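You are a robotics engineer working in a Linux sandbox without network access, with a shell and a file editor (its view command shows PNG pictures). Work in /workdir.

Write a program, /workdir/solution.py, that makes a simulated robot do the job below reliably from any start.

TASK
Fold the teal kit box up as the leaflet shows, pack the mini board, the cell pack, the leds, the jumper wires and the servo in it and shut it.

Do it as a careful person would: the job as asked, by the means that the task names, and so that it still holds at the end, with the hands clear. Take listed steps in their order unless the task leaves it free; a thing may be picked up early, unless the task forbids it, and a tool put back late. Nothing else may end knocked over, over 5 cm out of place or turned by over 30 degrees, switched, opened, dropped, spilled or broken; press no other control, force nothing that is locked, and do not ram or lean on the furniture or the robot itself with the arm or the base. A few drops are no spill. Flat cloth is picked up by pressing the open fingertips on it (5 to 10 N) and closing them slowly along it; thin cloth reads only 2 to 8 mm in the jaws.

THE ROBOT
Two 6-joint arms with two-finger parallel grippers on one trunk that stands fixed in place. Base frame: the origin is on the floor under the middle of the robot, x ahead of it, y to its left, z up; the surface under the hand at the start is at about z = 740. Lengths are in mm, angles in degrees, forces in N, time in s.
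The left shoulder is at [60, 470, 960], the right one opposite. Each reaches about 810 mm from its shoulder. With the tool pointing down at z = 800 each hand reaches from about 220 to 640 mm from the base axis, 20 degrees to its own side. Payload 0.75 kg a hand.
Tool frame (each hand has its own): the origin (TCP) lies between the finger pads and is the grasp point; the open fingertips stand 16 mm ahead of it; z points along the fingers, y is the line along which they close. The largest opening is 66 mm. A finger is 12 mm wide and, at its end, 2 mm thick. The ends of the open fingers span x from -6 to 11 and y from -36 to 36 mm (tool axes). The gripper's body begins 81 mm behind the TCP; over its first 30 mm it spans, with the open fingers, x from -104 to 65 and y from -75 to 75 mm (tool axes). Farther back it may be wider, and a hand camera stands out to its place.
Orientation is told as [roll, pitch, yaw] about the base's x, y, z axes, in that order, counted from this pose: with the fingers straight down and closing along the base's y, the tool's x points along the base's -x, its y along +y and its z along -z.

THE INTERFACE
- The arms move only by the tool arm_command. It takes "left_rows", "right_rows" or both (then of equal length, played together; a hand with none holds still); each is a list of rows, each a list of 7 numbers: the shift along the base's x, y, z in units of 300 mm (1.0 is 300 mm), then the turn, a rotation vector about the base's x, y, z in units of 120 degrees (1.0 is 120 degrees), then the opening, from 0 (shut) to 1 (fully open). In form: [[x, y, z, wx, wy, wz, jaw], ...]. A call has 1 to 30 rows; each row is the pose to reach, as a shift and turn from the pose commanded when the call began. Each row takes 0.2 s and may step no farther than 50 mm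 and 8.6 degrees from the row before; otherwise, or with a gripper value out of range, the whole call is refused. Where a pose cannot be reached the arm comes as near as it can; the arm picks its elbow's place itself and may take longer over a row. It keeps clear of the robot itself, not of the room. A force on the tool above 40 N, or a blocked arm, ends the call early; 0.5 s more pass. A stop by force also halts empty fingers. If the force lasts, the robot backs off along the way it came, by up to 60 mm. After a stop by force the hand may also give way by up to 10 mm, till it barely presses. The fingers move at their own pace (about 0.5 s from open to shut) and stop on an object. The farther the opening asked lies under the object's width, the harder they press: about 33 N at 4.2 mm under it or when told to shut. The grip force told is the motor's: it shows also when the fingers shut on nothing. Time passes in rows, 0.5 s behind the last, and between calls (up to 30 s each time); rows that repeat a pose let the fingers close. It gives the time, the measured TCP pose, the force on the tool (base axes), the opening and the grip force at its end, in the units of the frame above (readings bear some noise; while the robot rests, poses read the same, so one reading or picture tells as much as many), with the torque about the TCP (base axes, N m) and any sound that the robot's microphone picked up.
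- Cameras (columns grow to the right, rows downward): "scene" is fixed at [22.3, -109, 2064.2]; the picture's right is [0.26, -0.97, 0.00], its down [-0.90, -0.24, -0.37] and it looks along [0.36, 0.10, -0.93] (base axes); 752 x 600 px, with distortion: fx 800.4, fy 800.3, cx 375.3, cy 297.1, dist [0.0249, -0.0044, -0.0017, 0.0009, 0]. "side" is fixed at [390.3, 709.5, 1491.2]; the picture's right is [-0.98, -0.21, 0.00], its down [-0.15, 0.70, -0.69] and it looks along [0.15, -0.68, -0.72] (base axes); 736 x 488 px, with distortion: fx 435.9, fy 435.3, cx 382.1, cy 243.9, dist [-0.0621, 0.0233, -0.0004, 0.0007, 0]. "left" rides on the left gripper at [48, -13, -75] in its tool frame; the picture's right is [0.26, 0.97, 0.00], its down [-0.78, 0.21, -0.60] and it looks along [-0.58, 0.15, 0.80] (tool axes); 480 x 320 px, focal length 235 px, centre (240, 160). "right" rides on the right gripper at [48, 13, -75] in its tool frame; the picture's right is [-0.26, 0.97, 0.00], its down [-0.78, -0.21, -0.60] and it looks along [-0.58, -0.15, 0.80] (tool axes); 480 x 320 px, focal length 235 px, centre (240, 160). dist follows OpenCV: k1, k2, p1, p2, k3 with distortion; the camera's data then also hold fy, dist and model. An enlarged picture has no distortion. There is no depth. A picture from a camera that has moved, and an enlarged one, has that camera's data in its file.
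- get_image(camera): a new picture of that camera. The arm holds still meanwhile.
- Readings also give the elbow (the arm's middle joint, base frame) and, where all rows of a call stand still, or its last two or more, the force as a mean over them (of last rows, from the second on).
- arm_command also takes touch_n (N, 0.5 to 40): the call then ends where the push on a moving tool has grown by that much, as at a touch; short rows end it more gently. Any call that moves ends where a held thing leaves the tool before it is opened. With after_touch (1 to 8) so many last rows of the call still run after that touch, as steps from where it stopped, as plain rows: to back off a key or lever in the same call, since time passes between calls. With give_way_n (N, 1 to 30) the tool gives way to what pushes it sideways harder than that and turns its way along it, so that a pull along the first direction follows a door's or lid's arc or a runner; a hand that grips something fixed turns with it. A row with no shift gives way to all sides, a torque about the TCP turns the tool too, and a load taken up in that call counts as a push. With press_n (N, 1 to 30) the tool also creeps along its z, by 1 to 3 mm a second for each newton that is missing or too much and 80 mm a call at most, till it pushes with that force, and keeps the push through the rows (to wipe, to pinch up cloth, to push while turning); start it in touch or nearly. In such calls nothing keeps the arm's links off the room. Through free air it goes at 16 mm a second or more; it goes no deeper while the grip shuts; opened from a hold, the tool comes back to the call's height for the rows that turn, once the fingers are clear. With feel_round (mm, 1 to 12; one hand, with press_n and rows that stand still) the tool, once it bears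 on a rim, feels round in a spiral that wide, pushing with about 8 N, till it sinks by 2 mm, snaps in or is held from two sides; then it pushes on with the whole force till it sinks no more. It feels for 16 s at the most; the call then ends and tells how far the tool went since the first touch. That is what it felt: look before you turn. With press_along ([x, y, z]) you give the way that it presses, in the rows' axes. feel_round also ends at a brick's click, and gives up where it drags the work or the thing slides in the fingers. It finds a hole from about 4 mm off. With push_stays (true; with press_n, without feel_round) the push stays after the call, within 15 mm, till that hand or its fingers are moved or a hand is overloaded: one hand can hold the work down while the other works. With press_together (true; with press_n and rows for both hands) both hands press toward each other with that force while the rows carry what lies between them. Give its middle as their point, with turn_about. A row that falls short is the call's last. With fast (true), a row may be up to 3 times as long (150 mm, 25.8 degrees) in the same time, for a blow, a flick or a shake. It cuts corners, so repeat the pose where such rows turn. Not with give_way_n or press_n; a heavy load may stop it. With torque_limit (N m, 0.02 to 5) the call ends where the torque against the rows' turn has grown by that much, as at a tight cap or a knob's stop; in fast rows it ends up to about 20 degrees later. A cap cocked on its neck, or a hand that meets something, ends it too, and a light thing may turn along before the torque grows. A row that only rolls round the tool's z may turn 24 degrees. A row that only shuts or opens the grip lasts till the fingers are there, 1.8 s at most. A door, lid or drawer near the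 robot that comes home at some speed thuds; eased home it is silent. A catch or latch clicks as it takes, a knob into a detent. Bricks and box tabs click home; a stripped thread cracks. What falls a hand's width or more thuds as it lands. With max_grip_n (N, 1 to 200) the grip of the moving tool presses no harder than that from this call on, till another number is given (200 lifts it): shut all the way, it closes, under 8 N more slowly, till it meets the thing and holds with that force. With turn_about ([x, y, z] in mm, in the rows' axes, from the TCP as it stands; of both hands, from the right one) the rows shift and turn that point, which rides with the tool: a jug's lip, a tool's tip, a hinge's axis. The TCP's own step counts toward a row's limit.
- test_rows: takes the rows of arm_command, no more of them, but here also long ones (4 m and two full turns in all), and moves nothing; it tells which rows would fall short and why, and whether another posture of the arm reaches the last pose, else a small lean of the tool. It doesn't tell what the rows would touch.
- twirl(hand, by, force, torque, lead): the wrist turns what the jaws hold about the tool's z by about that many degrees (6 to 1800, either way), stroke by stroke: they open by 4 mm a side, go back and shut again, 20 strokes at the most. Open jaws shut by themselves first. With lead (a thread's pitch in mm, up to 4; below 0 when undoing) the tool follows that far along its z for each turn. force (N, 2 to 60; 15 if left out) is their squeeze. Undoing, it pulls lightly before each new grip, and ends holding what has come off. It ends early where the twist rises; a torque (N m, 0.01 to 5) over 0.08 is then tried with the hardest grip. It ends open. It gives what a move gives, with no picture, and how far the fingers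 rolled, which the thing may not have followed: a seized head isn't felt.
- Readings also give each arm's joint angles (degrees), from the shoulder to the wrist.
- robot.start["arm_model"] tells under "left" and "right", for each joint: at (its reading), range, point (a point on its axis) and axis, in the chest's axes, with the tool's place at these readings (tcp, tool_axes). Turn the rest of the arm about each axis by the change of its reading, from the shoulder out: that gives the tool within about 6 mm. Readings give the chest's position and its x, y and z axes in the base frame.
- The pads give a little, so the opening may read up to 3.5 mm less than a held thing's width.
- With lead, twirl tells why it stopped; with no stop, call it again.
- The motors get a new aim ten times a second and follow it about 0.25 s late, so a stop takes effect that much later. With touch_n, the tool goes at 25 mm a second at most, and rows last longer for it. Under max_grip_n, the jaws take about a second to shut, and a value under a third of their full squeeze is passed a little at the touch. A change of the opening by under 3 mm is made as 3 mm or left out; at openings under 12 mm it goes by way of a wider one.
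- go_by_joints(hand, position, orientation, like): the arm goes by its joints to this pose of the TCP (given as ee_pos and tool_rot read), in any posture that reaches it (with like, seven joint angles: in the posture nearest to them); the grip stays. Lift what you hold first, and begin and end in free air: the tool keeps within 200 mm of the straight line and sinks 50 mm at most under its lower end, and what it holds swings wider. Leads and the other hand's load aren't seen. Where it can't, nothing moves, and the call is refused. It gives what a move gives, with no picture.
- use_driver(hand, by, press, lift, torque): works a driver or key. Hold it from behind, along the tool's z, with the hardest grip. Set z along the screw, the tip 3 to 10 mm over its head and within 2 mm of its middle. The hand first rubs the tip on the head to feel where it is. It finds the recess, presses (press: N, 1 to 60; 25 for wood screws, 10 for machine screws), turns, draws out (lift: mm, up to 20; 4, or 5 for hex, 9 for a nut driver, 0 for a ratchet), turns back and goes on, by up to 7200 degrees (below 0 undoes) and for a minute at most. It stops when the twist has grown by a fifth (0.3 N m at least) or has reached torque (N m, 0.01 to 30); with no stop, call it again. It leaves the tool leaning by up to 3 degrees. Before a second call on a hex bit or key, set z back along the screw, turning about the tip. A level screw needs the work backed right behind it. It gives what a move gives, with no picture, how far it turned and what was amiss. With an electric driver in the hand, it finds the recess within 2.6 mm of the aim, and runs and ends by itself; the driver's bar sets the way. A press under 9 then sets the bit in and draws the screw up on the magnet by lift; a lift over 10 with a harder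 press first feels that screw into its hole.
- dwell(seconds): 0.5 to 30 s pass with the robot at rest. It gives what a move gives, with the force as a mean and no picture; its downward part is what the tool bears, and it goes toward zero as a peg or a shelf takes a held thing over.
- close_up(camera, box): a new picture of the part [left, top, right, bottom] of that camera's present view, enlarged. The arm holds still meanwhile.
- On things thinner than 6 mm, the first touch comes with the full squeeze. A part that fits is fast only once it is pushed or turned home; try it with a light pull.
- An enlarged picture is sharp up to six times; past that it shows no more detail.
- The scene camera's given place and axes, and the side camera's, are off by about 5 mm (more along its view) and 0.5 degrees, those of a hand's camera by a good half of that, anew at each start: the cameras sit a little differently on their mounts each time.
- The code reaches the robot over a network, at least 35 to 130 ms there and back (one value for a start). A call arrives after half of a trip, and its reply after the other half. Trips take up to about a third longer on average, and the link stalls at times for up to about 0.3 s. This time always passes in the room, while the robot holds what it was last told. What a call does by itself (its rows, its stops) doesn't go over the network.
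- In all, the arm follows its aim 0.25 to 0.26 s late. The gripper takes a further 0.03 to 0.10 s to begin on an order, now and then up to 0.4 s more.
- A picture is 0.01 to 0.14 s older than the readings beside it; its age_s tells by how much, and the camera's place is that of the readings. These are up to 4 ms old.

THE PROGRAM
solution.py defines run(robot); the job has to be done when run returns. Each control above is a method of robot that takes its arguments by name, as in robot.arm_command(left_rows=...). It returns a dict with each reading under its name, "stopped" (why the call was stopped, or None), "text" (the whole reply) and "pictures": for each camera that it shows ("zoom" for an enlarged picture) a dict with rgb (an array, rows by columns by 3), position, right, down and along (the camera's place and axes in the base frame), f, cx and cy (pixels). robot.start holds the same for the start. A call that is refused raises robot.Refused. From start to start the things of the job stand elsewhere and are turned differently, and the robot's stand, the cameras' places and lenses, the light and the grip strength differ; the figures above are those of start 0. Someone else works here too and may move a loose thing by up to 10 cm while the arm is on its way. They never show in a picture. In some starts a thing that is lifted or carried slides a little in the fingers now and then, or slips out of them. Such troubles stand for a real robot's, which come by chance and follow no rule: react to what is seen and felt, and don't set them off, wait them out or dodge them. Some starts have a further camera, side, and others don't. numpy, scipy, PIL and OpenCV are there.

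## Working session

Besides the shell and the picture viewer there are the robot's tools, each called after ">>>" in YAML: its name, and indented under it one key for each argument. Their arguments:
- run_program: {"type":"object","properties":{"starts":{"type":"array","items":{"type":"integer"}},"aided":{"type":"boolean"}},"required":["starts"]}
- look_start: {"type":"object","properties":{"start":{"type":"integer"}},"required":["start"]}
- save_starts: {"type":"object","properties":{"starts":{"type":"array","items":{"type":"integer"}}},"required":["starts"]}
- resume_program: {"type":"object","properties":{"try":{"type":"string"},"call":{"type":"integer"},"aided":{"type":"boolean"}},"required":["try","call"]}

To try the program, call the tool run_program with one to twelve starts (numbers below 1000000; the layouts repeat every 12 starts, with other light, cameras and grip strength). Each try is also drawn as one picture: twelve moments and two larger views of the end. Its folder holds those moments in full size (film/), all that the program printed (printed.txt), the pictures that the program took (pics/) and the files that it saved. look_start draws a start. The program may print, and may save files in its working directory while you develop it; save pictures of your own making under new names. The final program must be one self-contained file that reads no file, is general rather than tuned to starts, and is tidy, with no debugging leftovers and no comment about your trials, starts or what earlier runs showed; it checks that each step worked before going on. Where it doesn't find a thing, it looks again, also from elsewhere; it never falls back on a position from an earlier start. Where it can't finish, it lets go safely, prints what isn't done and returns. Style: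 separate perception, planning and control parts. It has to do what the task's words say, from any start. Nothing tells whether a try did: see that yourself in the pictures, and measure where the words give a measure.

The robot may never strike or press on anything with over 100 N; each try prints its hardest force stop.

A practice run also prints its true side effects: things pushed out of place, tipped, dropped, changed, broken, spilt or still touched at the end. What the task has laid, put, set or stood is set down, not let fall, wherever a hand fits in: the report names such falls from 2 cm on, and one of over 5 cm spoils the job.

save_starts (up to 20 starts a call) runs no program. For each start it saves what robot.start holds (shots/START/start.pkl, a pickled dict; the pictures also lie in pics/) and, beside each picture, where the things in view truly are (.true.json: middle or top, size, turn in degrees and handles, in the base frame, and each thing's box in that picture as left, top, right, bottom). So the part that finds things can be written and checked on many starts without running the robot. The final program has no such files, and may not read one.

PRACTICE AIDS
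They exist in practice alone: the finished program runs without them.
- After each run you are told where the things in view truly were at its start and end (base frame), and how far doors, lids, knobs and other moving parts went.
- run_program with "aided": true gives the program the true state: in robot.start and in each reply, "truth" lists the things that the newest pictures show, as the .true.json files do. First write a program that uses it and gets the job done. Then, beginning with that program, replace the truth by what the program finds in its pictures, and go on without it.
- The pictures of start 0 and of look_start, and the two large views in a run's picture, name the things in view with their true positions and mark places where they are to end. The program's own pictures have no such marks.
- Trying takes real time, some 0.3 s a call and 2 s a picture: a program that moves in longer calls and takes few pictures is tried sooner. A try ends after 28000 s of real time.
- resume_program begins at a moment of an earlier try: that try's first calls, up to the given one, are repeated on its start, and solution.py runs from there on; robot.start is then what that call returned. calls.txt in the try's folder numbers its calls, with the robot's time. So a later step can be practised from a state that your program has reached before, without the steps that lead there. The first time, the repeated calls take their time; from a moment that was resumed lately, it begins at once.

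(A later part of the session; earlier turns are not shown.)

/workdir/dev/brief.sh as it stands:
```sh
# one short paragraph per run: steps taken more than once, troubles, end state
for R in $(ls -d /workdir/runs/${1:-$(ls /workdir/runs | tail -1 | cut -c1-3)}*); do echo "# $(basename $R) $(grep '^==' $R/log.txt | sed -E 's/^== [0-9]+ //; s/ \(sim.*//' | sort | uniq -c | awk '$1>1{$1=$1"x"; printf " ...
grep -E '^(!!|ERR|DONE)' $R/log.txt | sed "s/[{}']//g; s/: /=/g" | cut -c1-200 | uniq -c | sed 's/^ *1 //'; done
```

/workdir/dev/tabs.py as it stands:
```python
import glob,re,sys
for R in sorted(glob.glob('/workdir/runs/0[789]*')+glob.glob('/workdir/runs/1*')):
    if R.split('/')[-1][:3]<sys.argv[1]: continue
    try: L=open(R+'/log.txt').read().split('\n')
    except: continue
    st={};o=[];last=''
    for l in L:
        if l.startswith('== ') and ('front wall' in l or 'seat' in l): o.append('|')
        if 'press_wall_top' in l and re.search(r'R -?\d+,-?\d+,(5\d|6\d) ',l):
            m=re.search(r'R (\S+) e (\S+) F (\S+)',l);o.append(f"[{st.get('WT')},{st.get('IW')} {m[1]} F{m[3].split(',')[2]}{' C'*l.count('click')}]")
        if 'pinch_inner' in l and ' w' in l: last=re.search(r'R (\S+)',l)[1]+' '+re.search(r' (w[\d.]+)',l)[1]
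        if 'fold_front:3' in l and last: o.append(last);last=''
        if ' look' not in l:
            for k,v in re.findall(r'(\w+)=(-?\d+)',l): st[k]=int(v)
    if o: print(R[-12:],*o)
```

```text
truly, at the start (base frame, mm): teal kit box middle [472.0, 147.0, 741.0], turned -18.0 degrees; mini board middle [519.0, -233.0, 748.0], turned 2.0 degrees; teal kit box inside top [473.0, 149.0, 743.0], turned -18.0 degrees; cell pack middle [499.0, -135.0, 748.0], turned 92.0 degrees; leds middle [392.0, -204.0, 748.0], turned 14.0 degrees; jumper wires middle [671.0, -125.0, 748.0], turned 53.0 degrees; servo middle [617.0, -212.0, 749.0], turned 166.0 degrees; teal kit box left front ear middle [324.0, 83.0, 741.0], turned to -0.0 degrees (shut 90.0, open 0.0); teal kit box front wall middle [437.0, 42.0, 741.0], turned to -0.0 degrees (shut 90.0, open 0.0); teal kit box wall top middle [427.0, 11.0, 741.0], turned to -0.0 degrees (shut 90.0, open 0.0); teal kit box left side middle [358.0, 185.0, 741.0], turned to 0.0 degrees (shut 90.0, open 0.0); teal kit box inner wall middle [417.0, -19.0, 741.0], turned to -0.0 degrees (shut 90.0, open 0.0); teal kit box right front ear middle [553.0, 7.0, 741.0], turned to -0.0 degrees (shut 90.0, open 0.0); teal kit box left back ear middle [392.0, 287.0, 741.0], turned to 0.0 degrees (shut 90.0, open 0.0); teal kit box back wall middle [507.0, 252.0, 741.0], turned to -0.0 degrees (shut 90.0, open 0.0); teal kit box right side middle [587.0, 109.0, 741.0], turned to -0.0 degrees (shut 90.0, open 0.0)
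truly, at the end (base frame, mm): teal kit box middle [404.0, -120.0, 741.0], turned 2.0 degrees; mini board middle [367.0, -88.0, 751.0], turned -88.0 degrees; teal kit box inside top [404.0, -118.0, 743.0], turned 2.0 degrees; cell pack middle [451.0, -149.0, 751.0], turned -88.0 degrees; leds middle [409.0, -154.0, 751.0], turned -89.0 degrees; jumper wires middle [414.0, -86.0, 751.0], turned 92.0 degrees; servo middle [363.0, -158.0, 752.0], turned 90.0 degrees; purple keycap middle [395.0, 542.0, 746.0], turned -92.0 degrees; green keycap middle [395.0, 592.0, 746.0], turned -88.0 degrees; orange keycap middle [395.0, 493.0, 746.0], turned -87.0 degrees; blue keycap middle [447.0, 543.0, 746.0], turned -94.0 degrees; white keycap middle [447.0, 593.0, 746.0], turned -96.0 degrees; red keycap middle [447.0, 493.0, 746.0], turned -90.0 degrees; yellow keycap middle [499.0, 543.0, 746.0], turned -83.0 degrees; pink keycap middle [499.0, 592.0, 746.0], turned -89.0 degrees; keypad case middle [495.0, 713.0, 757.0], turned -90.0 degrees
truly, parts that move: teal kit box left front ear turns from 90 (shut) to 0 (open) degrees: -0 at the start, -77.8 to 167.2 on the way, 89.6 at the end; teal kit box front wall turns from 90 (shut) to 0 (open) degrees: -0 at the start, -0 to 90.4 on the way, 89.5 at the end; teal kit box wall top turns from 90 (shut) to 0 (open) degrees: -0 at the start, -0.1 to 98.3 on the way, 89.1 at the end; teal kit box left side turns from 90 (shut) to 0 (open) degrees: 0 at the start, 0 to 161.7 on the way, 89.6 at the end; teal kit box inner wall turns from 90 (shut) to 0 (open) degrees: -0 at the start, -1 to 110.2 on the way, 90.2 at the end; teal kit box right front ear turns from 90 (shut) to 0 (open) degrees: -0 at the start, -78.9 to 166.3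 on the way, 89.6 at the end; teal kit box left back ear turns from 90 (shut) to 0 (open) degrees: 0 at the start, -78.8 to 165.5 on the way, 89.5 at the end; teal kit box back wall turns from 90 (shut) to 0 (open) degrees: -0 at the start, -0.1 to 90.4 on the way, 87.9 at the end

start 408: the program ran to its end; ended at 929 s after 614 calls; force stops 0; side effects: none; picture: runs/091_start408/film.png
truly, at the start (base frame, mm): teal kit box middle [443.0, 68.0, 741.0], turned 9.0 degrees; mini board middle [384.0, -216.0, 748.0], turned -107.0 degrees; teal kit box inside top [443.0, 70.0, 743.0], turned 9.0 degrees; cell pack middle [647.0, -316.0, 748.0], turned -90.0 degrees; leds middle [450.0, -325.0, 748.0], turned -126.0 degrees; jumper wires middle [676.0, -205.0, 748.0], turned 17.0 degrees; servo middle [485.0, -204.0, 749.0], turned 90.0 degrees; teal kit box left side middle [324.0, 50.0, 741.0], turned to 0.0 degrees (shut 90.0, open 0.0); teal kit box left front ear middle [340.0, -56.0, 741.0], turned to -0.0 degrees (shut 90.0, open 0.0); teal kit box left back ear middle [308.0, 156.0, 741.0], turned to 0.0 degrees (shut 90.0, open 0.0); teal kit box inner wall middle [470.0, -105.0, 741.0], turned to -0.0 degrees (shut 90.0, open 0.0); teal kit box front wall middle [460.0, -41.0, 741.0], turned to -0.0 degrees (shut 90.0, open 0.0); teal kit box wall top middle [465.0, -73.0, 741.0], turned to -0.0 degrees (shut 90.0, open 0.0); teal kit box back wall middle [426.0, 178.0, 741.0], turned to -0.0 degrees (shut 90.0, open 0.0); teal kit box left lid wing middle [302.0, 269.0, 741.0], turned to 0.0 degrees (shut 90.0, open 0.0); teal kit box lid middle [410.0, 282.0, 741.0], turned to 0.0 degrees (shut 90.0, open 0.0)
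truly, at the end (base frame, mm): teal kit box middle [408.0, -126.0, 741.0], turned 0.0 degrees; mini board middle [366.0, -96.0, 751.0], turned 90.0 degrees; teal kit box inside top [408.0, -124.0, 743.0], turned 0.0 degrees; cell pack middle [454.0, -145.0, 751.0], turned -89.0 degrees; leds middle [411.0, -160.0, 751.0], turned -90.0 degrees; jumper wires middle [417.0, -92.0, 751.0], turned 90.0 degrees; servo middle [364.0, -162.0, 752.0], turned 91.0 degrees; green keycap middle [395.0, 542.0, 746.0], turned -88.0 degrees; purple keycap middle [395.0, 492.0, 746.0], turned -92.0 degrees; orange keycap middle [395.0, 442.0, 746.0], turned -87.0 degrees; white keycap middle [447.0, 542.0, 746.0], turned -96.0 degrees; blue keycap middle [447.0, 492.0, 746.0], turned -94.0 degrees; red keycap middle [447.0, 442.0, 746.0], turned -90.0 degrees; pink keycap middle [499.0, 542.0, 746.0], turned -89.0 degrees; yellow keycap middle [499.0, 492.0, 746.0], turned -83.0 degrees; keypad case middle [495.0, 662.0, 757.0], turned -90.0 degrees
truly, parts that move: teal kit box left side turns from 90 (shut) to 0 (open) degrees: 0 at the start, 0 to 161.6 on the way, 89.6 at the end; teal kit box left front ear turns from 90 (shut) to 0 (open) degrees: -0 at the start, -78.8 to 171.7 on the way, 89.6 at the end; teal kit box left back ear turns from 90 (shut) to 0 (open) degrees: 0 at the start, -78.7 to 166.8 on the way, 89.5 at the end; teal kit box inner wall turns from 90 (shut) to 0 (open) degrees: -0 at the start, -0 to 110.1 on the way, 90.7 at the end; teal kit box front wall turns from 90 (shut) to 0 (open) degrees: -0 at the start, -0 to 90.4 on the way, 89.5 at the end; teal kit box wall top turns from 90 (shut) to 0 (open) degrees: -0 at the start, -0.1 to 98.2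 on the way, 88.6 at the end; teal kit box back wall turns from 90 (shut) to 0 (open) degrees: -0 at the start, -0.1 to 90.4 on the way, 87.9 at the end; teal kit box left lid wing turns from 90 (shut) to 0 (open) degrees: 0 at the start, -0.3 to 172 on the way, 91.8 at the end

start 409: the program ran to its end; ended at 1012 s after 634 calls; force stops 0; side effects: none; picture: runs/091_start409/film.png
truly, at the start (base frame, mm): teal kit box middle [393.0, 57.0, 741.0], turned 0.0 degrees; mini board middle [374.0, -249.0, 748.0], turned 89.0 degrees; teal kit box inside top [393.0, 58.0, 743.0], turned 0.0 degrees; cell pack middle [541.0, -192.0, 748.0], turned -86.0 degrees; leds middle [306.0, -263.0, 748.0], turned -120.0 degrees; jumper wires middle [489.0, -269.0, 748.0], turned -23.0 degrees; servo middle [565.0, -290.0, 749.0], turned 101.0 degrees; teal kit box front wall middle [392.0, -54.0, 741.0], turned to -0.0 degrees (shut 90.0, open 0.0); teal kit box left side middle [272.0, 58.0, 741.0], turned to 0.0 degrees (shut 90.0, open 0.0); teal kit box left front ear middle [271.0, -50.0, 741.0], turned to -0.0 degrees (shut 90.0, open 0.0); teal kit box wall top middle [392.0, -87.0, 741.0], turned to -0.0 degrees (shut 90.0, open 0.0); teal kit box inner wall middle [391.0, -118.0, 741.0], turned to -0.0 degrees (shut 90.0, open 0.0); teal kit box back wall middle [394.0, 167.0, 741.0], turned to -0.0 degrees (shut 90.0, open 0.0); teal kit box left back ear middle [273.0, 165.0, 741.0], turned to 0.0 degrees (shut 90.0, open 0.0); teal kit box right side middle [513.0, 56.0, 741.0], turned to -0.0 degrees (shut 90.0, open 0.0); teal kit box right front ear middle [512.0, -52.0, 741.0], turned to -0.0 degrees (shut 90.0, open 0.0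)
truly, at the end (base frame, mm): teal kit box middle [408.0, -122.0, 741.0], turned 0.0 degrees; mini board middle [372.0, -90.0, 751.0], turned 91.0 degrees; teal kit box inside top [408.0, -121.0, 743.0], turned 0.0 degrees; cell pack middle [456.0, -154.0, 751.0], turned -90.0 degrees; leds middle [409.0, -154.0, 751.0], turned 87.0 degrees; jumper wires middle [421.0, -89.0, 751.0], turned -90.0 degrees; servo middle [367.0, -159.0, 752.0], turned 91.0 degrees; green keycap middle [295.0, 542.0, 746.0], turned -88.0 degrees; white keycap middle [347.0, 542.0, 746.0], turned -96.0 degrees; purple keycap middle [295.0, 492.0, 746.0], turned -92.0 degrees; blue keycap middle [347.0, 492.0, 746.0], turned -94.0 degrees; pink keycap middle [399.0, 542.0, 746.0], turned -89.0 degrees; orange keycap middle [295.0, 442.0, 746.0], turned -87.0 degrees; yellow keycap middle [399.0, 492.0, 746.0], turned -83.0 degrees; red keycap middle [347.0, 442.0, 746.0], turned -90.0 degrees; keypad case middle [395.0, 662.0, 757.0], turned -90.0 degrees
truly, parts that move: teal kit box front wall turns from 90 (shut) to 0 (open) degrees: -0 at the start, -0 to 90.5 on the way, 89.5 at the end; teal kit box left side turns from 90 (shut) to 0 (open) degrees: 0 at the start, 0 to 161.5 on the way, 89.6 at the end; teal kit box left front ear turns from 90 (shut) to 0 (open) degrees: -0 at the start, -78.5 to 168.4 on the way, 89.6 at the end; teal kit box wall top turns from 90 (shut) to 0 (open) degrees: -0 at the start, -0.2 to 98.1 on the way, 89 at the end; teal kit box inner wall turns from 90 (shut) to 0 (open) degrees: -0 at the start, -0 to 110.2 on the way, 90.3 at the end; teal kit box back wall turns from 90 (shut) to 0 (open) degrees: -0 at the start, -0.1 to 90.4 on the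 way, 87.9 at the end; teal kit box left back ear turns from 90 (shut) to 0 (open) degrees: 0 at the start, -78.5 to 167.9 on the way, 89.5 at the end; teal kit box right side turns from 90 (shut) to 0 (open) degrees: -0 at the start, -0 to 161.5 on the way, 89.7 at the end
pack the mini board: the mini board is not in the fingers

start 410: the program ran to its end; ended at 955 s after 642 calls; force stops 0; side effects: none; picture: runs/091_start410/film.png
truly, at the start (base frame, mm): teal kit box middle [349.0, 37.0, 741.0], turned -27.0 degrees; mini board middle [294.0, -330.0, 748.0], turned -123.0 degrees; teal kit box inside top [349.0, 39.0, 743.0], turned -27.0 degrees; cell pack middle [311.0, -251.0, 748.0], turned 6.0 degrees; leds middle [389.0, -261.0, 748.0], turned -54.0 degrees; jumper wires middle [439.0, -334.0, 748.0], turned 14.0 degrees; servo middle [602.0, -218.0, 749.0], turned -34.0 degrees; teal kit box front wall middle [299.0, -62.0, 741.0], turned to -0.0 degrees (shut 90.0, open 0.0); teal kit box left front ear middle [193.0, -5.0, 741.0], turned to -0.0 degrees (shut 90.0, open 0.0); teal kit box wall top middle [284.0, -91.0, 741.0], turned to -0.0 degrees (shut 90.0, open 0.0); teal kit box left side middle [241.0, 91.0, 741.0], turned to 0.0 degrees (shut 90.0, open 0.0); teal kit box inner wall middle [270.0, -119.0, 741.0], turned to -0.0 degrees (shut 90.0, open 0.0); teal kit box right front ear middle [408.0, -113.0, 741.0], turned to -0.0 degrees (shut 90.0, open 0.0); teal kit box right side middle [456.0, -17.0, 741.0], turned to -0.0 degrees (shut 90.0, open 0.0); teal kit box back wall middle [398.0, 136.0, 741.0], turned to -0.0 degrees (shut 90.0, open 0.0); teal kit box left back ear middle [289.0, 188.0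, 741.0], turned to 0.0 degrees (shut 90.0, open 0.0)
truly, at the end (base frame, mm): teal kit box middle [404.0, -126.0, 741.0], turned 0.0 degrees; mini board middle [365.0, -93.0, 751.0], turned -90.0 degrees; teal kit box inside top [404.0, -124.0, 743.0], turned 0.0 degrees; cell pack middle [450.0, -155.0, 751.0], turned 90.0 degrees; leds middle [411.0, -159.0, 751.0], turned -90.0 degrees; jumper wires middle [414.0, -92.0, 751.0], turned 91.0 degrees; servo middle [363.0, -162.0, 752.0], turned -89.0 degrees; green keycap middle [295.0, 542.0, 746.0], turned -88.0 degrees; white keycap middle [347.0, 543.0, 746.0], turned -96.0 degrees; purple keycap middle [295.0, 492.0, 746.0], turned -92.0 degrees; blue keycap middle [347.0, 493.0, 746.0], turned -94.0 degrees; pink keycap middle [399.0, 542.0, 746.0], turned -89.0 degrees; yellow keycap middle [399.0, 493.0, 746.0], turned -83.0 degrees; orange keycap middle [295.0, 443.0, 746.0], turned -87.0 degrees; red keycap middle [347.0, 443.0, 746.0], turned -90.0 degrees; keypad case middle [395.0, 663.0, 757.0], turned -90.0 degrees
truly, parts that move: teal kit box front wall turns from 90 (shut) to 0 (open) degrees: -0 at the start, -0 to 90.4 on the way, 89.5 at the end; teal kit box left front ear turns from 90 (shut) to 0 (open) degrees: -0 at the start, -78.3 to 166.4 on the way, 89.6 at the end; teal kit box wall top turns from 90 (shut) to 0 (open) degrees: -0 at the start, -0.1 to 98.2 on the way, 88.9 at the end; teal kit box left side turns from 90 (shut) to 0 (open) degrees: 0 at the start, 0 to 161.6 on the way, 89.6 at the end; teal kit box inner wall turns from 90 (shut) to 0 (open) degrees: -0 at the start, -0 to 108.5 on the way, 90.4 at the end; teal kit box right front ear turns from 90 (shut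) to 0 (open) degrees: -0 at the start, -78.7 to 166.5 on the way, 89.6 at the end; teal kit box right side turns from 90 (shut) to 0 (open) degrees: -0 at the start, -0 to 161.5 on the way, 89.6 at the end; teal kit box back wall turns from 90 (shut) to 0 (open) degrees: -0 at the start, -0.2 to 90.5 on the way, 87.9 at the end
put the cell pack aside: the cell pack is not in the fingers

start 411: the program ran to its end; ended at 924 s after 621 calls; force stops 0; side effects: none; picture: runs/091_start411/film.png
truly, at the start (base frame, mm): teal kit box middle [418.0, -10.0, 741.0], turned 15.0 degrees; mini board middle [305.0, -261.0, 748.0], turned -114.0 degrees; teal kit box inside top [418.0, -9.0, 743.0], turned 15.0 degrees; cell pack middle [378.0, -361.0, 748.0], turned 47.0 degrees; leds middle [527.0, -285.0, 748.0], turned 68.0 degrees; jumper wires middle [276.0, -380.0, 748.0], turned -96.0 degrees; servo middle [467.0, -368.0, 749.0], turned 82.0 degrees; teal kit box left side middle [301.0, -40.0, 741.0], turned to 0.0 degrees (shut 90.0, open 0.0); teal kit box left back ear middle [275.0, 64.0, 741.0], turned to 0.0 degrees (shut 90.0, open 0.0); teal kit box back wall middle [390.0, 97.0, 741.0], turned to -0.0 degrees (shut 90.0, open 0.0); teal kit box left front ear middle [329.0, -145.0, 741.0], turned to -0.0 degrees (shut 90.0, open 0.0); teal kit box front wall middle [446.0, -117.0, 741.0], turned to -0.0 degrees (shut 90.0, open 0.0); teal kit box wall top middle [454.0, -149.0, 741.0], turned to -0.0 degrees (shut 90.0, open 0.0); teal kit box right side middle [535.0, 20.0, 741.0], turned to -0.0 degrees (shut 90.0, open 0.0); teal kit box left lid wing middle [257.0, 175.0, 741.0], turned to 0.0 degrees (shut 90.0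, open 0.0); teal kit box lid middle [364.0, 199.0, 741.0], turned to 0.0 degrees (shut 90.0, open 0.0)
truly, at the end (base frame, mm): teal kit box middle [408.0, -123.0, 741.0], turned 0.0 degrees; mini board middle [372.0, -88.0, 751.0], turned 90.0 degrees; teal kit box inside top [408.0, -121.0, 743.0], turned 0.0 degrees; cell pack middle [457.0, -158.0, 751.0], turned 90.0 degrees; leds middle [412.0, -160.0, 751.0], turned 90.0 degrees; jumper wires middle [421.0, -93.0, 751.0], turned -90.0 degrees; servo middle [364.0, -161.0, 752.0], turned 90.0 degrees; green keycap middle [295.0, 442.0, 746.0], turned -88.0 degrees; white keycap middle [347.0, 442.0, 746.0], turned -96.0 degrees; pink keycap middle [399.0, 442.0, 746.0], turned -89.0 degrees; purple keycap middle [295.0, 392.0, 746.0], turned -92.0 degrees; blue keycap middle [347.0, 392.0, 746.0], turned -94.0 degrees; yellow keycap middle [399.0, 392.0, 746.0], turned -83.0 degrees; orange keycap middle [295.0, 342.0, 746.0], turned -87.0 degrees; brass knob middle [465.0, 422.0, 748.0], turned -90.0 degrees; red keycap middle [347.0, 342.0, 746.0], turned -90.0 degrees
truly, parts that move: teal kit box left side turns from 90 (shut) to 0 (open) degrees: 0 at the start, 0 to 161.9 on the way, 89.9 at the end; teal kit box left back ear turns from 90 (shut) to 0 (open) degrees: 0 at the start, -78.8 to 172 on the way, 89.5 at the end; teal kit box back wall turns from 90 (shut) to 0 (open) degrees: -0 at the start, -0.1 to 90.4 on the way, 88 at the end; teal kit box left front ear turns from 90 (shut) to 0 (open) degrees: -0 at the start, -78.9 to 165.3 on the way, 89.6 at the end; teal kit box front wall turns from 90 (shut) to 0 (open) degrees: -0 at the start, -0 to 90.4 on the way, 89.5 at the end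; teal kit box wall top turns from 90 (shut) to 0 (open) degrees: -0 at the start, -0.2 to 98.4 on the way, 89.3 at the end; teal kit box right side turns from 90 (shut) to 0 (open) degrees: -0 at the start, -0 to 161.2 on the way, 90.6 at the end; teal kit box left lid wing turns from 90 (shut) to 0 (open) degrees: 0 at the start, 0 to 172 on the way, 91.4 at the end

start 412: the program ran to its end; ended at 1016 s after 684 calls; force stops 0; side effects: none; picture: runs/091_start412/film.png
truly, at the start (base frame, mm): teal kit box middle [438.0, 108.0, 741.0], turned 13.0 degrees; mini board middle [393.0, -211.0, 748.0], turned -26.0 degrees; teal kit box inside top [437.0, 110.0, 743.0], turned 13.0 degrees; cell pack middle [513.0, -192.0, 748.0], turned -170.0 degrees; leds middle [639.0, -224.0, 748.0], turned 82.0 degrees; jumper wires middle [629.0, -72.0, 748.0], turned -138.0 degrees; servo middle [306.0, -224.0, 749.0], turned -157.0 degrees; teal kit box left side middle [320.0, 81.0, 741.0], turned to 0.0 degrees (shut 90.0, open 0.0); teal kit box left back ear middle [296.0, 185.0, 741.0], turned to 0.0 degrees (shut 90.0, open 0.0); teal kit box left front ear middle [346.0, -24.0, 741.0], turned to -0.0 degrees (shut 90.0, open 0.0); teal kit box back wall middle [412.0, 216.0, 741.0], turned to -0.0 degrees (shut 90.0, open 0.0); teal kit box front wall middle [463.0, 1.0, 741.0], turned to -0.0 degrees (shut 90.0, open 0.0); teal kit box left lid wing middle [281.0, 297.0, 741.0], turned to 0.0 degrees (shut 90.0, open 0.0); teal kit box wall top middle [471.0, -31.0, 741.0], turned to -0.0 degrees (shut 90.0, open 0.0); teal kit box inner wall middle [478.0, -62.0, 741.0], turned to -0.0 degrees (shut 90.0, open 0.0); teal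 kit box lid middle [388.0, 319.0, 741.0], turned to 0.0 degrees (shut 90.0, open 0.0)
truly, at the end (base frame, mm): teal kit box middle [409.0, -136.0, 741.0], turned 0.0 degrees; mini board middle [371.0, -102.0, 751.0], turned 90.0 degrees; teal kit box inside top [409.0, -134.0, 743.0], turned 0.0 degrees; cell pack middle [458.0, -163.0, 751.0], turned -91.0 degrees; leds middle [413.0, -171.0, 751.0], turned 90.0 degrees; jumper wires middle [439.0, -101.0, 758.0], turned 80.0 degrees; servo middle [365.0, -170.0, 752.0], turned -92.0 degrees; purple keycap middle [345.0, 542.0, 746.0], turned -92.0 degrees; green keycap middle [345.0, 592.0, 746.0], turned -88.0 degrees; orange keycap middle [345.0, 492.0, 746.0], turned -87.0 degrees; blue keycap middle [397.0, 542.0, 746.0], turned -94.0 degrees; white keycap middle [397.0, 592.0, 746.0], turned -96.0 degrees; red keycap middle [397.0, 492.0, 746.0], turned -90.0 degrees; yellow keycap middle [449.0, 542.0, 746.0], turned -83.0 degrees; pink keycap middle [449.0, 592.0, 746.0], turned -89.0 degrees; keypad case middle [445.0, 712.0, 757.0], turned -90.0 degrees
truly, parts that move: teal kit box left side turns from 90 (shut) to 0 (open) degrees: 0 at the start, 0 to 161.6 on the way, 89.6 at the end; teal kit box left back ear turns from 90 (shut) to 0 (open) degrees: 0 at the start, -78.8 to 165.1 on the way, 89.5 at the end; teal kit box left front ear turns from 90 (shut) to 0 (open) degrees: -0 at the start, -78.9 to 165.6 on the way, 89.6 at the end; teal kit box back wall turns from 90 (shut) to 0 (open) degrees: -0 at the start, -0.1 to 90.4 on the way, 88.3 at the end; teal kit box front wall turns from 90 (shut) to 0 (open) degrees: -0 at the start, -0 to 90.4 on the way, 89.5 at the end; teal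 kit box left lid wing turns from 90 (shut) to 0 (open) degrees: 0 at the start, 0 to 172 on the way, 91.7 at the end; teal kit box wall top turns from 90 (shut) to 0 (open) degrees: -0 at the start, -0.1 to 98 on the way, 89.4 at the end; teal kit box inner wall turns from 90 (shut) to 0 (open) degrees: -0 at the start, -0 to 109.6 on the way, 89.9 at the end

start 413: the program ran to its end; ended at 933 s after 628 calls; force stops 0; side effects: none; picture: runs/091_start413/film.png
truly, at the start (base frame, mm): teal kit box middle [485.0, 54.0, 741.0], turned -9.0 degrees; mini board middle [351.0, -267.0, 748.0], turned 45.0 degrees; teal kit box inside top [485.0, 56.0, 743.0], turned -9.0 degrees; cell pack middle [464.0, -201.0, 748.0], turned 157.0 degrees; leds middle [620.0, -282.0, 748.0], turned 96.0 degrees; jumper wires middle [468.0, -364.0, 748.0], turned 36.0 degrees; servo middle [512.0, -284.0, 749.0], turned -125.0 degrees; teal kit box left front ear middle [349.0, -34.0, 741.0], turned to -0.0 degrees (shut 90.0, open 0.0); teal kit box left side middle [365.0, 72.0, 741.0], turned to 0.0 degrees (shut 90.0, open 0.0); teal kit box front wall middle [468.0, -55.0, 741.0], turned to -0.0 degrees (shut 90.0, open 0.0); teal kit box wall top middle [463.0, -87.0, 741.0], turned to -0.0 degrees (shut 90.0, open 0.0); teal kit box inner wall middle [458.0, -119.0, 741.0], turned to -0.0 degrees (shut 90.0, open 0.0); teal kit box left back ear middle [382.0, 179.0, 741.0], turned to 0.0 degrees (shut 90.0, open 0.0); teal kit box back wall middle [501.0, 164.0, 741.0], turned to -0.0 degrees (shut 90.0, open 0.0); teal kit box right front ear middle [587.0, -70.0, 741.0], turned to -0.0 degrees (shut 90.0, open 0.0); teal kit box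 right side middle [604.0, 36.0, 741.0], turned to -0.0 degrees (shut 90.0, open 0.0)
truly, at the end (base frame, mm): teal kit box middle [404.0, -121.0, 741.0], turned 0.0 degrees; mini board middle [366.0, -89.0, 751.0], turned -90.0 degrees; teal kit box inside top [404.0, -119.0, 743.0], turned 0.0 degrees; cell pack middle [451.0, -154.0, 751.0], turned 90.0 degrees; leds middle [406.0, -157.0, 751.0], turned 90.0 degrees; jumper wires middle [416.0, -89.0, 751.0], turned 90.0 degrees; servo middle [356.0, -156.0, 752.0], turned -92.0 degrees; green keycap middle [345.0, 492.0, 746.0], turned -88.0 degrees; white keycap middle [397.0, 492.0, 746.0], turned -96.0 degrees; purple keycap middle [345.0, 442.0, 746.0], turned -92.0 degrees; keypad case middle [445.0, 612.0, 757.0], turned -90.0 degrees; blue keycap middle [397.0, 442.0, 746.0], turned -94.0 degrees; pink keycap middle [449.0, 492.0, 746.0], turned -89.0 degrees; orange keycap middle [345.0, 392.0, 746.0], turned -87.0 degrees; yellow keycap middle [449.0, 442.0, 746.0], turned -83.0 degrees; red keycap middle [397.0, 392.0, 746.0], turned -90.0 degrees
truly, parts that move: teal kit box left front ear turns from 90 (shut) to 0 (open) degrees: -0 at the start, -78.7 to 166.4 on the way, 89.6 at the end; teal kit box left side turns from 90 (shut) to 0 (open) degrees: 0 at the start, 0 to 161.8 on the way, 89.6 at the end; teal kit box front wall turns from 90 (shut) to 0 (open) degrees: -0 at the start, -0 to 90.4 on the way, 89.5 at the end; teal kit box wall top turns from 90 (shut) to 0 (open) degrees: -0 at the start, -0.2 to 98.1 on the way, 88.8 at the end; teal kit box inner wall turns from 90 (shut) to 0 (open) degrees: -0 at the start, -0.9 to 110.2 on the way, 90.5 at the end; teal kit box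 left back ear turns from 90 (shut) to 0 (open) degrees: 0 at the start, -78.9 to 166 on the way, 89.5 at the end; teal kit box back wall turns from 90 (shut) to 0 (open) degrees: -0 at the start, -0.1 to 90.4 on the way, 88 at the end; teal kit box right front ear turns from 90 (shut) to 0 (open) degrees: -0 at the start, -78.8 to 166 on the way, 89.6 at the end

start 414: the program ran to its end; ended at 871 s after 578 calls; force stops 0; side effects: none; picture: runs/091_start414/film.png
truly, at the start (base frame, mm): teal kit box middle [460.0, 51.0, 741.0], turned -7.0 degrees; mini board middle [296.0, -380.0, 748.0], turned -113.0 degrees; teal kit box inside top [460.0, 53.0, 743.0], turned -7.0 degrees; cell pack middle [621.0, -249.0, 748.0], turned -58.0 degrees; leds middle [452.0, -369.0, 748.0], turned 60.0 degrees; jumper wires middle [614.0, -359.0, 748.0], turned -109.0 degrees; servo middle [320.0, -274.0, 749.0], turned 125.0 degrees; teal kit box left front ear middle [328.0, -42.0, 741.0], turned to -0.0 degrees (shut 90.0, open 0.0); teal kit box left side middle [340.0, 65.0, 741.0], turned to 0.0 degrees (shut 90.0, open 0.0); teal kit box front wall middle [447.0, -59.0, 741.0], turned to -0.0 degrees (shut 90.0, open 0.0); teal kit box wall top middle [443.0, -91.0, 741.0], turned to -0.0 degrees (shut 90.0, open 0.0); teal kit box inner wall middle [440.0, -123.0, 741.0], turned to -0.0 degrees (shut 90.0, open 0.0); teal kit box left back ear middle [353.0, 172.0, 741.0], turned to 0.0 degrees (shut 90.0, open 0.0); teal kit box back wall middle [473.0, 161.0, 741.0], turned to -0.0 degrees (shut 90.0, open 0.0); teal kit box right front ear middle [567.0, -70.0, 741.0], turned to -0.0 degrees (shut 90.0, open 0.0); teal kit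 box right side middle [580.0, 37.0, 741.0], turned to -0.0 degrees (shut 90.0, open 0.0)
truly, at the end (base frame, mm): teal kit box middle [412.0, -131.0, 741.0], turned 0.0 degrees; mini board middle [373.0, -101.0, 751.0], turned -90.0 degrees; teal kit box inside top [412.0, -129.0, 743.0], turned 0.0 degrees; cell pack middle [461.0, -152.0, 751.0], turned -89.0 degrees; leds middle [412.0, -166.0, 751.0], turned 90.0 degrees; jumper wires middle [422.0, -97.0, 751.0], turned -90.0 degrees; servo middle [366.0, -168.0, 752.0], turned 90.0 degrees; green keycap middle [345.0, 492.0, 746.0], turned -88.0 degrees; white keycap middle [397.0, 492.0, 746.0], turned -96.0 degrees; purple keycap middle [345.0, 442.0, 746.0], turned -92.0 degrees; keypad case middle [445.0, 612.0, 757.0], turned -90.0 degrees; blue keycap middle [397.0, 442.0, 746.0], turned -94.0 degrees; pink keycap middle [449.0, 492.0, 746.0], turned -89.0 degrees; orange keycap middle [345.0, 392.0, 746.0], turned -87.0 degrees; yellow keycap middle [449.0, 442.0, 746.0], turned -83.0 degrees; red keycap middle [397.0, 392.0, 746.0], turned -90.0 degrees
truly, parts that move: teal kit box left front ear turns from 90 (shut) to 0 (open) degrees: -0 at the start, -76.2 to 170 on the way, 89.6 at the end; teal kit box left side turns from 90 (shut) to 0 (open) degrees: 0 at the start, 0 to 161.6 on the way, 89.6 at the end; teal kit box front wall turns from 90 (shut) to 0 (open) degrees: -0 at the start, -0 to 90.4 on the way, 89.5 at the end; teal kit box wall top turns from 90 (shut) to 0 (open) degrees: -0 at the start, -0.1 to 98.1 on the way, 88.3 at the end; teal kit box inner wall turns from 90 (shut) to 0 (open) degrees: -0 at the start, -1 to 110.6 on the way, 91 at the end; teal kit box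 left back ear turns from 90 (shut) to 0 (open) degrees: 0 at the start, -78.8 to 170.1 on the way, 89.5 at the end; teal kit box back wall turns from 90 (shut) to 0 (open) degrees: -0 at the start, -0.1 to 90.5 on the way, 87.9 at the end; teal kit box right front ear turns from 90 (shut) to 0 (open) degrees: -0 at the start, -78.8 to 165.1 on the way, 89.6 at the end

start 415: the program ran to its end; ended at 980 s after 621 calls; force stops 0; side effects: none; picture: runs/091_start415/film.png
truly, at the start (base frame, mm): teal kit box middle [408.0, 71.0, 741.0], turned -17.0 degrees; mini board middle [266.0, -293.0, 748.0], turned -140.0 degrees; teal kit box inside top [409.0, 73.0, 743.0], turned -17.0 degrees; cell pack middle [355.0, -231.0, 748.0], turned -18.0 degrees; leds middle [535.0, -279.0, 748.0], turned 28.0 degrees; jumper wires middle [507.0, -176.0, 748.0], turned 33.0 degrees; servo middle [459.0, -353.0, 749.0], turned 84.0 degrees; teal kit box left front ear middle [262.0, 2.0, 741.0], turned to -0.0 degrees (shut 90.0, open 0.0); teal kit box front wall middle [376.0, -35.0, 741.0], turned to -0.0 degrees (shut 90.0, open 0.0); teal kit box wall top middle [367.0, -66.0, 741.0], turned to -0.0 degrees (shut 90.0, open 0.0); teal kit box left side middle [293.0, 106.0, 741.0], turned to 0.0 degrees (shut 90.0, open 0.0); teal kit box inner wall middle [358.0, -97.0, 741.0], turned to -0.0 degrees (shut 90.0, open 0.0); teal kit box left back ear middle [324.0, 209.0, 741.0], turned to 0.0 degrees (shut 90.0, open 0.0); teal kit box right front ear middle [493.0, -67.0, 741.0], turned to -0.0 degrees (shut 90.0, open 0.0); teal kit box back wall middle [440.0, 177.0, 741.0], turned to -0.0 degrees (shut 90.0, open 0.0); teal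 kit box right side middle [524.0, 36.0, 741.0], turned to -0.0 degrees (shut 90.0, open 0.0)
truly, at the end (base frame, mm): teal kit box middle [406.0, -116.0, 741.0], turned 1.0 degrees; mini board middle [367.0, -86.0, 751.0], turned -88.0 degrees; teal kit box inside top [406.0, -115.0, 743.0], turned 1.0 degrees; cell pack middle [454.0, -142.0, 751.0], turned 91.0 degrees; leds middle [408.0, -150.0, 751.0], turned 92.0 degrees; jumper wires middle [417.0, -84.0, 751.0], turned 92.0 degrees; servo middle [362.0, -154.0, 752.0], turned 91.0 degrees; purple keycap middle [295.0, 492.0, 746.0], turned -92.0 degrees; blue keycap middle [347.0, 492.0, 746.0], turned -94.0 degrees; orange keycap middle [295.0, 442.0, 746.0], turned -87.0 degrees; yellow keycap middle [399.0, 492.0, 746.0], turned -83.0 degrees; red keycap middle [347.0, 442.0, 746.0], turned -90.0 degrees; brass knob middle [465.0, 522.0, 748.0], turned -90.0 degrees; brass knob middle [465.0, 462.0, 748.0], turned -90.0 degrees; teal kit box wall top middle [408.0, -195.0, 800.0], turned to 88.7 degrees (shut 90.0, open 0.0); teal kit box left front ear middle [346.0, -196.0, 771.0], turned to 89.6 degrees (shut 90.0, open 0.0)
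truly, parts that move: teal kit box left front ear turns from 90 (shut) to 0 (open) degrees: -0 at the start, -78.8 to 166.7 on the way, 89.6 at the end; teal kit box front wall turns from 90 (shut) to 0 (open) degrees: -0 at the start, -0 to 90.4 on the way, 89.5 at the end; teal kit box wall top turns from 90 (shut) to 0 (open) degrees: -0 at the start, -0.1 to 97.9 on the way, 88.7 at the end; teal kit box left side turns from 90 (shut) to 0 (open) degrees: 0 at the start, 0 to 161.7 on the way, 89.6 at the end; teal kit box inner wall turns from 90 (shut) to 0 (open) degrees: -0 at the start, -0 to 110.3 on the way, 90.6 at the end; teal kit box left back ear turns from 90 (shut) to 0 (open) degrees: 0 at the start, -78.9 to 165.9 on the way, 89.5 at the end; teal kit box right front ear turns from 90 (shut) to 0 (open) degrees: -0 at the start, -78.8 to 166.6 on the way, 89.6 at the end; teal kit box back wall turns from 90 (shut) to 0 (open) degrees: -0 at the start, -0.1 to 90.4 on the way, 87.9 at the end
```

```bash
cd /workdir; sh dev/brief.sh 091; python3 dev/tabs.py 091
```

```text
# 091_start404 2x pack the servo; 
DONE 616 sim 947 real 512 IW=90, WT=89, FW=90, nfe=90, NW=90, ffe=90, nbe=90, BW=88, FAR=90, TK=86, LID=93, nwg=89, fbe=90, fwg=92
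# 091_start405 2x fold the near wing; 
!! scene sees jumper wires None None None
!! put the jumper wires aside=the jumper wires is no longer where it was
!! scene sees servo None None None
DONE 617 sim 949 real 509 NW=90, nbe=90, nfe=90, BW=88, FW=90, IW=90, nwg=94, WT=89, LID=94, fbe=90, FAR=90, fwg=94, ffe=90, TK=85
# 091_start406 2x pack the cell pack; 2x pack the mini board; 
!! pack the mini board=the mini board is not in the fingers
!! pack the cell pack=the cell pack is not in the fingers
DONE 643 sim 984 real 549 FW=90, WT=90, nfe=90, NW=90, IW=89, ffe=90, FAR=91, BW=88, nbe=90, LID=94, nwg=93, fbe=90, fwg=92, TK=85
# 091_start407 2x pack the jumper wires; 2x put the mini board aside; 
DONE 642 sim 981 real 534 nfe=90, FW=90, WT=89, NW=90, IW=90, ffe=90, nbe=90, BW=88, FAR=90, nwg=92, LID=93, fbe=90, fwg=94, TK=87
# 091_start408 
!! scene sees jumper wires [-0.4 -1.2] -1 [70. 30. 16.]
DONE 614 sim 928 real 518 NW=90, nfe=90, nbe=90, IW=91, FW=90, WT=89, BW=88, nwg=92, LID=94, TK=86, fbe=90, fwg=92, FAR=90, ffe=90
# 091_start409 3x pack the mini board; 
!! pack the mini board=the mini board is not in the fingers
DONE 634 sim 1011 real 545 FW=90, NW=90, nfe=90, WT=89, IW=90, BW=88, nbe=90, FAR=90, ffe=90, LID=94, nwg=91, fbe=90, fwg=92, TK=86
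# 091_start410 2x move the box for the near wall; 2x put the cell pack aside; 
!! put the cell pack aside=the cell pack is not in the fingers
DONE 642 sim 955 real 525 FW=90, nfe=90, WT=89, NW=90, IW=90, ffe=90, FAR=90, BW=88, nbe=90, LID=94, nwg=94, fbe=90, fwg=92, TK=86
# 091_start411 2x fold the near wall; 
DONE 621 sim 924 real 522 NW=90, nbe=90, BW=88, nfe=90, FW=90, WT=89, FAR=91, nwg=91, LID=94, IW=90, fbe=90, fwg=92, ffe=90, TK=85
# 091_start412 2x pack the leds; 2x put the cell pack aside; 
DONE 684 sim 1016 real 560 NW=90, nbe=90, nfe=90, BW=88, FW=90, nwg=92, WT=89, IW=90, LID=94, TK=86, fbe=90, FAR=90, fwg=92, ffe=90
# 091_start413 
!! scene sees jumper wires [-66.5  -2.6] -11 [70. 30. 16.]
DONE 628 sim 933 real 505 nfe=90, NW=90, FW=90, WT=89, IW=90, nbe=90, BW=88, ffe=90, FAR=90, LID=94, nwg=96, fbe=90, fwg=92, TK=86
# 091_start414 
DONE 578 sim 871 real 492 nfe=90, NW=90, FW=90, WT=88, IW=91, nbe=90, BW=88, ffe=90, FAR=90, LID=94, nwg=94, fbe=90, fwg=92, TK=86
# 091_start415 
DONE 621 sim 980 real 531 nfe=90, FW=90, WT=89, NW=90, IW=91, nbe=90, ffe=90, BW=88, FAR=90, nwg=92, TK=86, LID=94, fbe=90, fwg=95
091_start404 | 0,-80,17 w9.2 [80,99 1,-77,61 F25]
091_start405 | -1,-79,14 w9.2 [80,99 -1,-78,60 F24]
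091_start406 | 0,-79,16 w9.4 [80,99 -1,-78,59 F25]
091_start407 | -3,-78,13 w9.2 [80,100 0,-78,63 F26]
091_start408 | -2,-78,15 w9.2 [79,101 -1,-77,62 F25 C C]
091_start409 | 0,-79,16 w9.2 [80,99 -0,-78,61 F24]
091_start410 | -0,-79,15 w9.3 [79,100 -0,-77,61 F24]
091_start411 | -1,-78,16 w9.1 [80,99 0,-79,62 F26]
091_start412 | -0,-79,15 w9.2 [79,99 -0,-78,61 F27]
091_start413 | -2,-78,16 w9.2 [77,101 1,-76,62 F24 C C]
091_start414 | -3,-78,13 w9.4 [77,102 -2,-76,59 F24 C C]
091_start415 | -0,-80,14 w9.4 [80,101 1,-78,62 F23]
```

```bash
cd /workdir && awk '/== .*pack the jumper/{p=1} /== .*shut/{p=0} p' runs/091_start412/log.txt | cut -c1-170; ls runs/091_start412/pics | tail -22 | grep png
```

```text
== 582 pack the jumper wires (sim 862 real 474)
  583 hover:38 R 189,-164,58 e -0,1,-2 F 2,1,1 | 
  hand sees jumper wires [-4.4  3.3] 1 [70. 30. 16.]
  585 carry:83 R 169,-160,31 e -2,1,-4 F 10,3,-2 | 
  586 carry:84 R 168,-160,2 e -3,1,-3 F -1,-1,3 | 
  587 carry:85 R 171,-162,5 e -3,0,-2 F -9,-2,2 | 
  588 carry:86 R 173,-162,5 e -1,0,-2 F 0,0,4 w28.3 | 
  589 carry:89 R 9,33,78 e -3,-1,-3 F -6,-6,-0 w28.3 | 
  590 look [ 406.3 -133.8] 0.1 q0.89 err [ 2.1 -1.  -0.7] LID=-1(12)
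  591 set_down:103 R 8,33,17 e -4,-1,-3 F 1,1,2 w28.3 | 
  592 set_down:106 R 11,37,8 e -2,2,-0 F -6,-6,3 w28.3 | 
  593 set_down:107 R 11,35,5 e -3,0,-3 F -5,-6,2 | 
  594 set_down:108 R 9,33,65 e -3,-1,-5 F -2,0,-3 | 
  595 hover:38 R 10,35,79 e -2,1,-4 F -1,-1,-4 | 
  596 hover:38 R 12,18,79 e 0,-2,-4 F 6,6,-3 | 
  hand sees jumper wires [0.8 5. ] 0 [70. 30. 16.]
  598 clear_view:108 R 12,17,166 e 0,-3,-4 F -1,-0,-3 | 
  600 look [ 406.3 -133.8] 0.1 q0.91 err [ 2.1 -1.  -0.7] LID=-1(12)
== 602 pack the cell pack (sim 892 real 494)
  603 hover:38 R 151,-103,59 e -2,1,-1 F 1,1,1 | 
  hand sees cell pack [-0.4  1.6] 1 [54. 32. 16.]
  605 carry:83 R 150,-88,33 e -2,1,-2 F -7,-4,1 | 
  606 carry:84 R 150,-88,5 e -3,1,-0 F 1,0,3 | 
  607 carry:85 R 152,-92,3 e -3,-2,-2 F -8,-4,2 | 
  608 carry:86 R 154,-92,4 e -2,-2,-1 F -9,-5,2 w30.8 | 
  609 carry:89 R 41,-27,78 e -4,1,-5 F 7,6,-3 w30.8 | 
  610 look [ 406.2 -134. ] 0.1 q0.88 err [ 2.  -1.2 -0.8] LID=-1(12)
  611 set_down:103 R 43,-27,22 e -2,1,2 F -2,-4,9 w30.8 | 
  612 set_down:106 R 47,-30,9 e 1,-1,1 F 1,1,6 w30.8 | box(402,-132,0 y-1 t0) 
  613 set_down:107 R 45,-29,5 e -1,-0,-3 F 2,2,2 | box(406,-132,0 y0 t0) 
  614 set_down:108 R 43,-29,67 e -2,-1,-3 F -1,-1,-2 | 
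  615 hover:38 R 43,-29,79 e -2,-1,-4 F 1,-1,-3 | 
  616 hover:38 R 45,-44,80 e -0,-2,-3 F 6,5,-2 | 
  hand sees cell pack [3.2 4.8] -1 [54. 32. 16.]
  618 clear_view:108 R 46,-43,166 e 1,-2,-4 F 0,0,-4 | 
  620 look [ 408.2 -134.1] 0.2 q0.92 err [ 3.  -1.4 -0.7] LID=-2(12)
== 622 pack the leds (sim 918 real 512)
  623 hover:38 R 201,-86,61 e -2,0,-1 F 1,1,2 | 
  hand sees leds [ 1.2 -2.4] 0 [48. 34. 17.]
  625 carry:83 R 225,-94,33 e -1,-2,-2 F -11,-5,2 | 
  626 carry:84 R 235,-94,7 e 0,-1,0 F -10,-4,2 | 
  627 carry:85 R 235,-94,6 e 0,-1,-0 F -10,-5,2 | 
  628 carry:86 R 237,-92,6 e 2,0,-0 F -11,-6,3 w45.9 | 
  629 carry:89 R 165,-123,20 e 0,-1,-2 F 7,4,-3 w45.9 | 
  630 set_down:103 R 164,-123,16 e -1,-1,-2 F -2,-1,2 w45.9 | 
  631 set_down:106 R 167,-122,7 e 2,-0,0 F -4,-2,2 w45.9 | 
  632 set_down:107 R 168,-123,6 e 3,-1,-1 F -4,-2,3 | 
  633 set_down:108 R 145,-122,63 e -0,-0,-3 F 7,3,-2 | 
  634 clear_view:108 R 143,-123,166 e -2,-1,-4 F -0,-0,-3 | 
  636 look [ 408.1 -134.3] 0.2 q0.91 err [ 3.  -1.5 -0.7] LID=-2(12)
== 638 pack the leds (sim 938 real 523)
  639 hover:38 R 163,-134,60 e -2,2,-0 F 0,0,1 | 
  hand sees leds [0.6 0.8] 0 [48. 34. 17.]
  641 carry:83 R 164,-120,33 e -1,1,-2 F -10,-4,1 | 
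  642 carry:84 R 164,-120,3 e -2,1,-2 F 3,-2,3 | 
  643 carry:85 R 165,-122,3 e -2,-0,-4 F -7,-3,1 | 
  644 carry:86 R 166,-122,4 e -1,-0,-3 F -10,-4,1 w32.2 | 
  645 carry:89 R -1,-33,78 e -2,1,-5 F 6,5,-2 w32.2 | 
  646 look [ 408.1 -134.5] 0.2 q0.88 err [ 3.  -1.7 -0.7] LID=-2(12)
  647 set_down:103 R -2,-33,17 e -3,1,-3 F 0,-0,1 w32.2 | 
  648 set_down:106 R 1,-35,5 e -1,-0,-3 F -5,-3,2 w32.2 | 
  649 set_down:107 R 2,-34,5 e -1,-0,-3 F -4,-3,2 | 
  650 set_down:108 R 0,-36,67 e -1,-2,-3 F -1,-1,-3 | 
  651 hover:38 R -0,-36,80 e -1,-2,-3 F -0,-2,-3 | 
  652 hover:38 R -1,-50,81 e -2,-2,-2 F 6,5,-2 | 
  hand sees leds [2.8 3.5] 0 [48. 34. 17.]
  654 clear_view:108 R -0,-50,165 e -1,-2,-5 F -1,-1,-4 | 
  656 look [ 408.4 -134.3] 0.3 q0.91 err [ 2.2 -1.5 -0.6] LID=-2(12)
679_scene.png
680_zoom.png
682_right.png
688_zoom.png
695_right.png
698_zoom.png
699_scene.png
700_zoom.png
702_zoom.png
705_zoom.png
726_zoom.png
```

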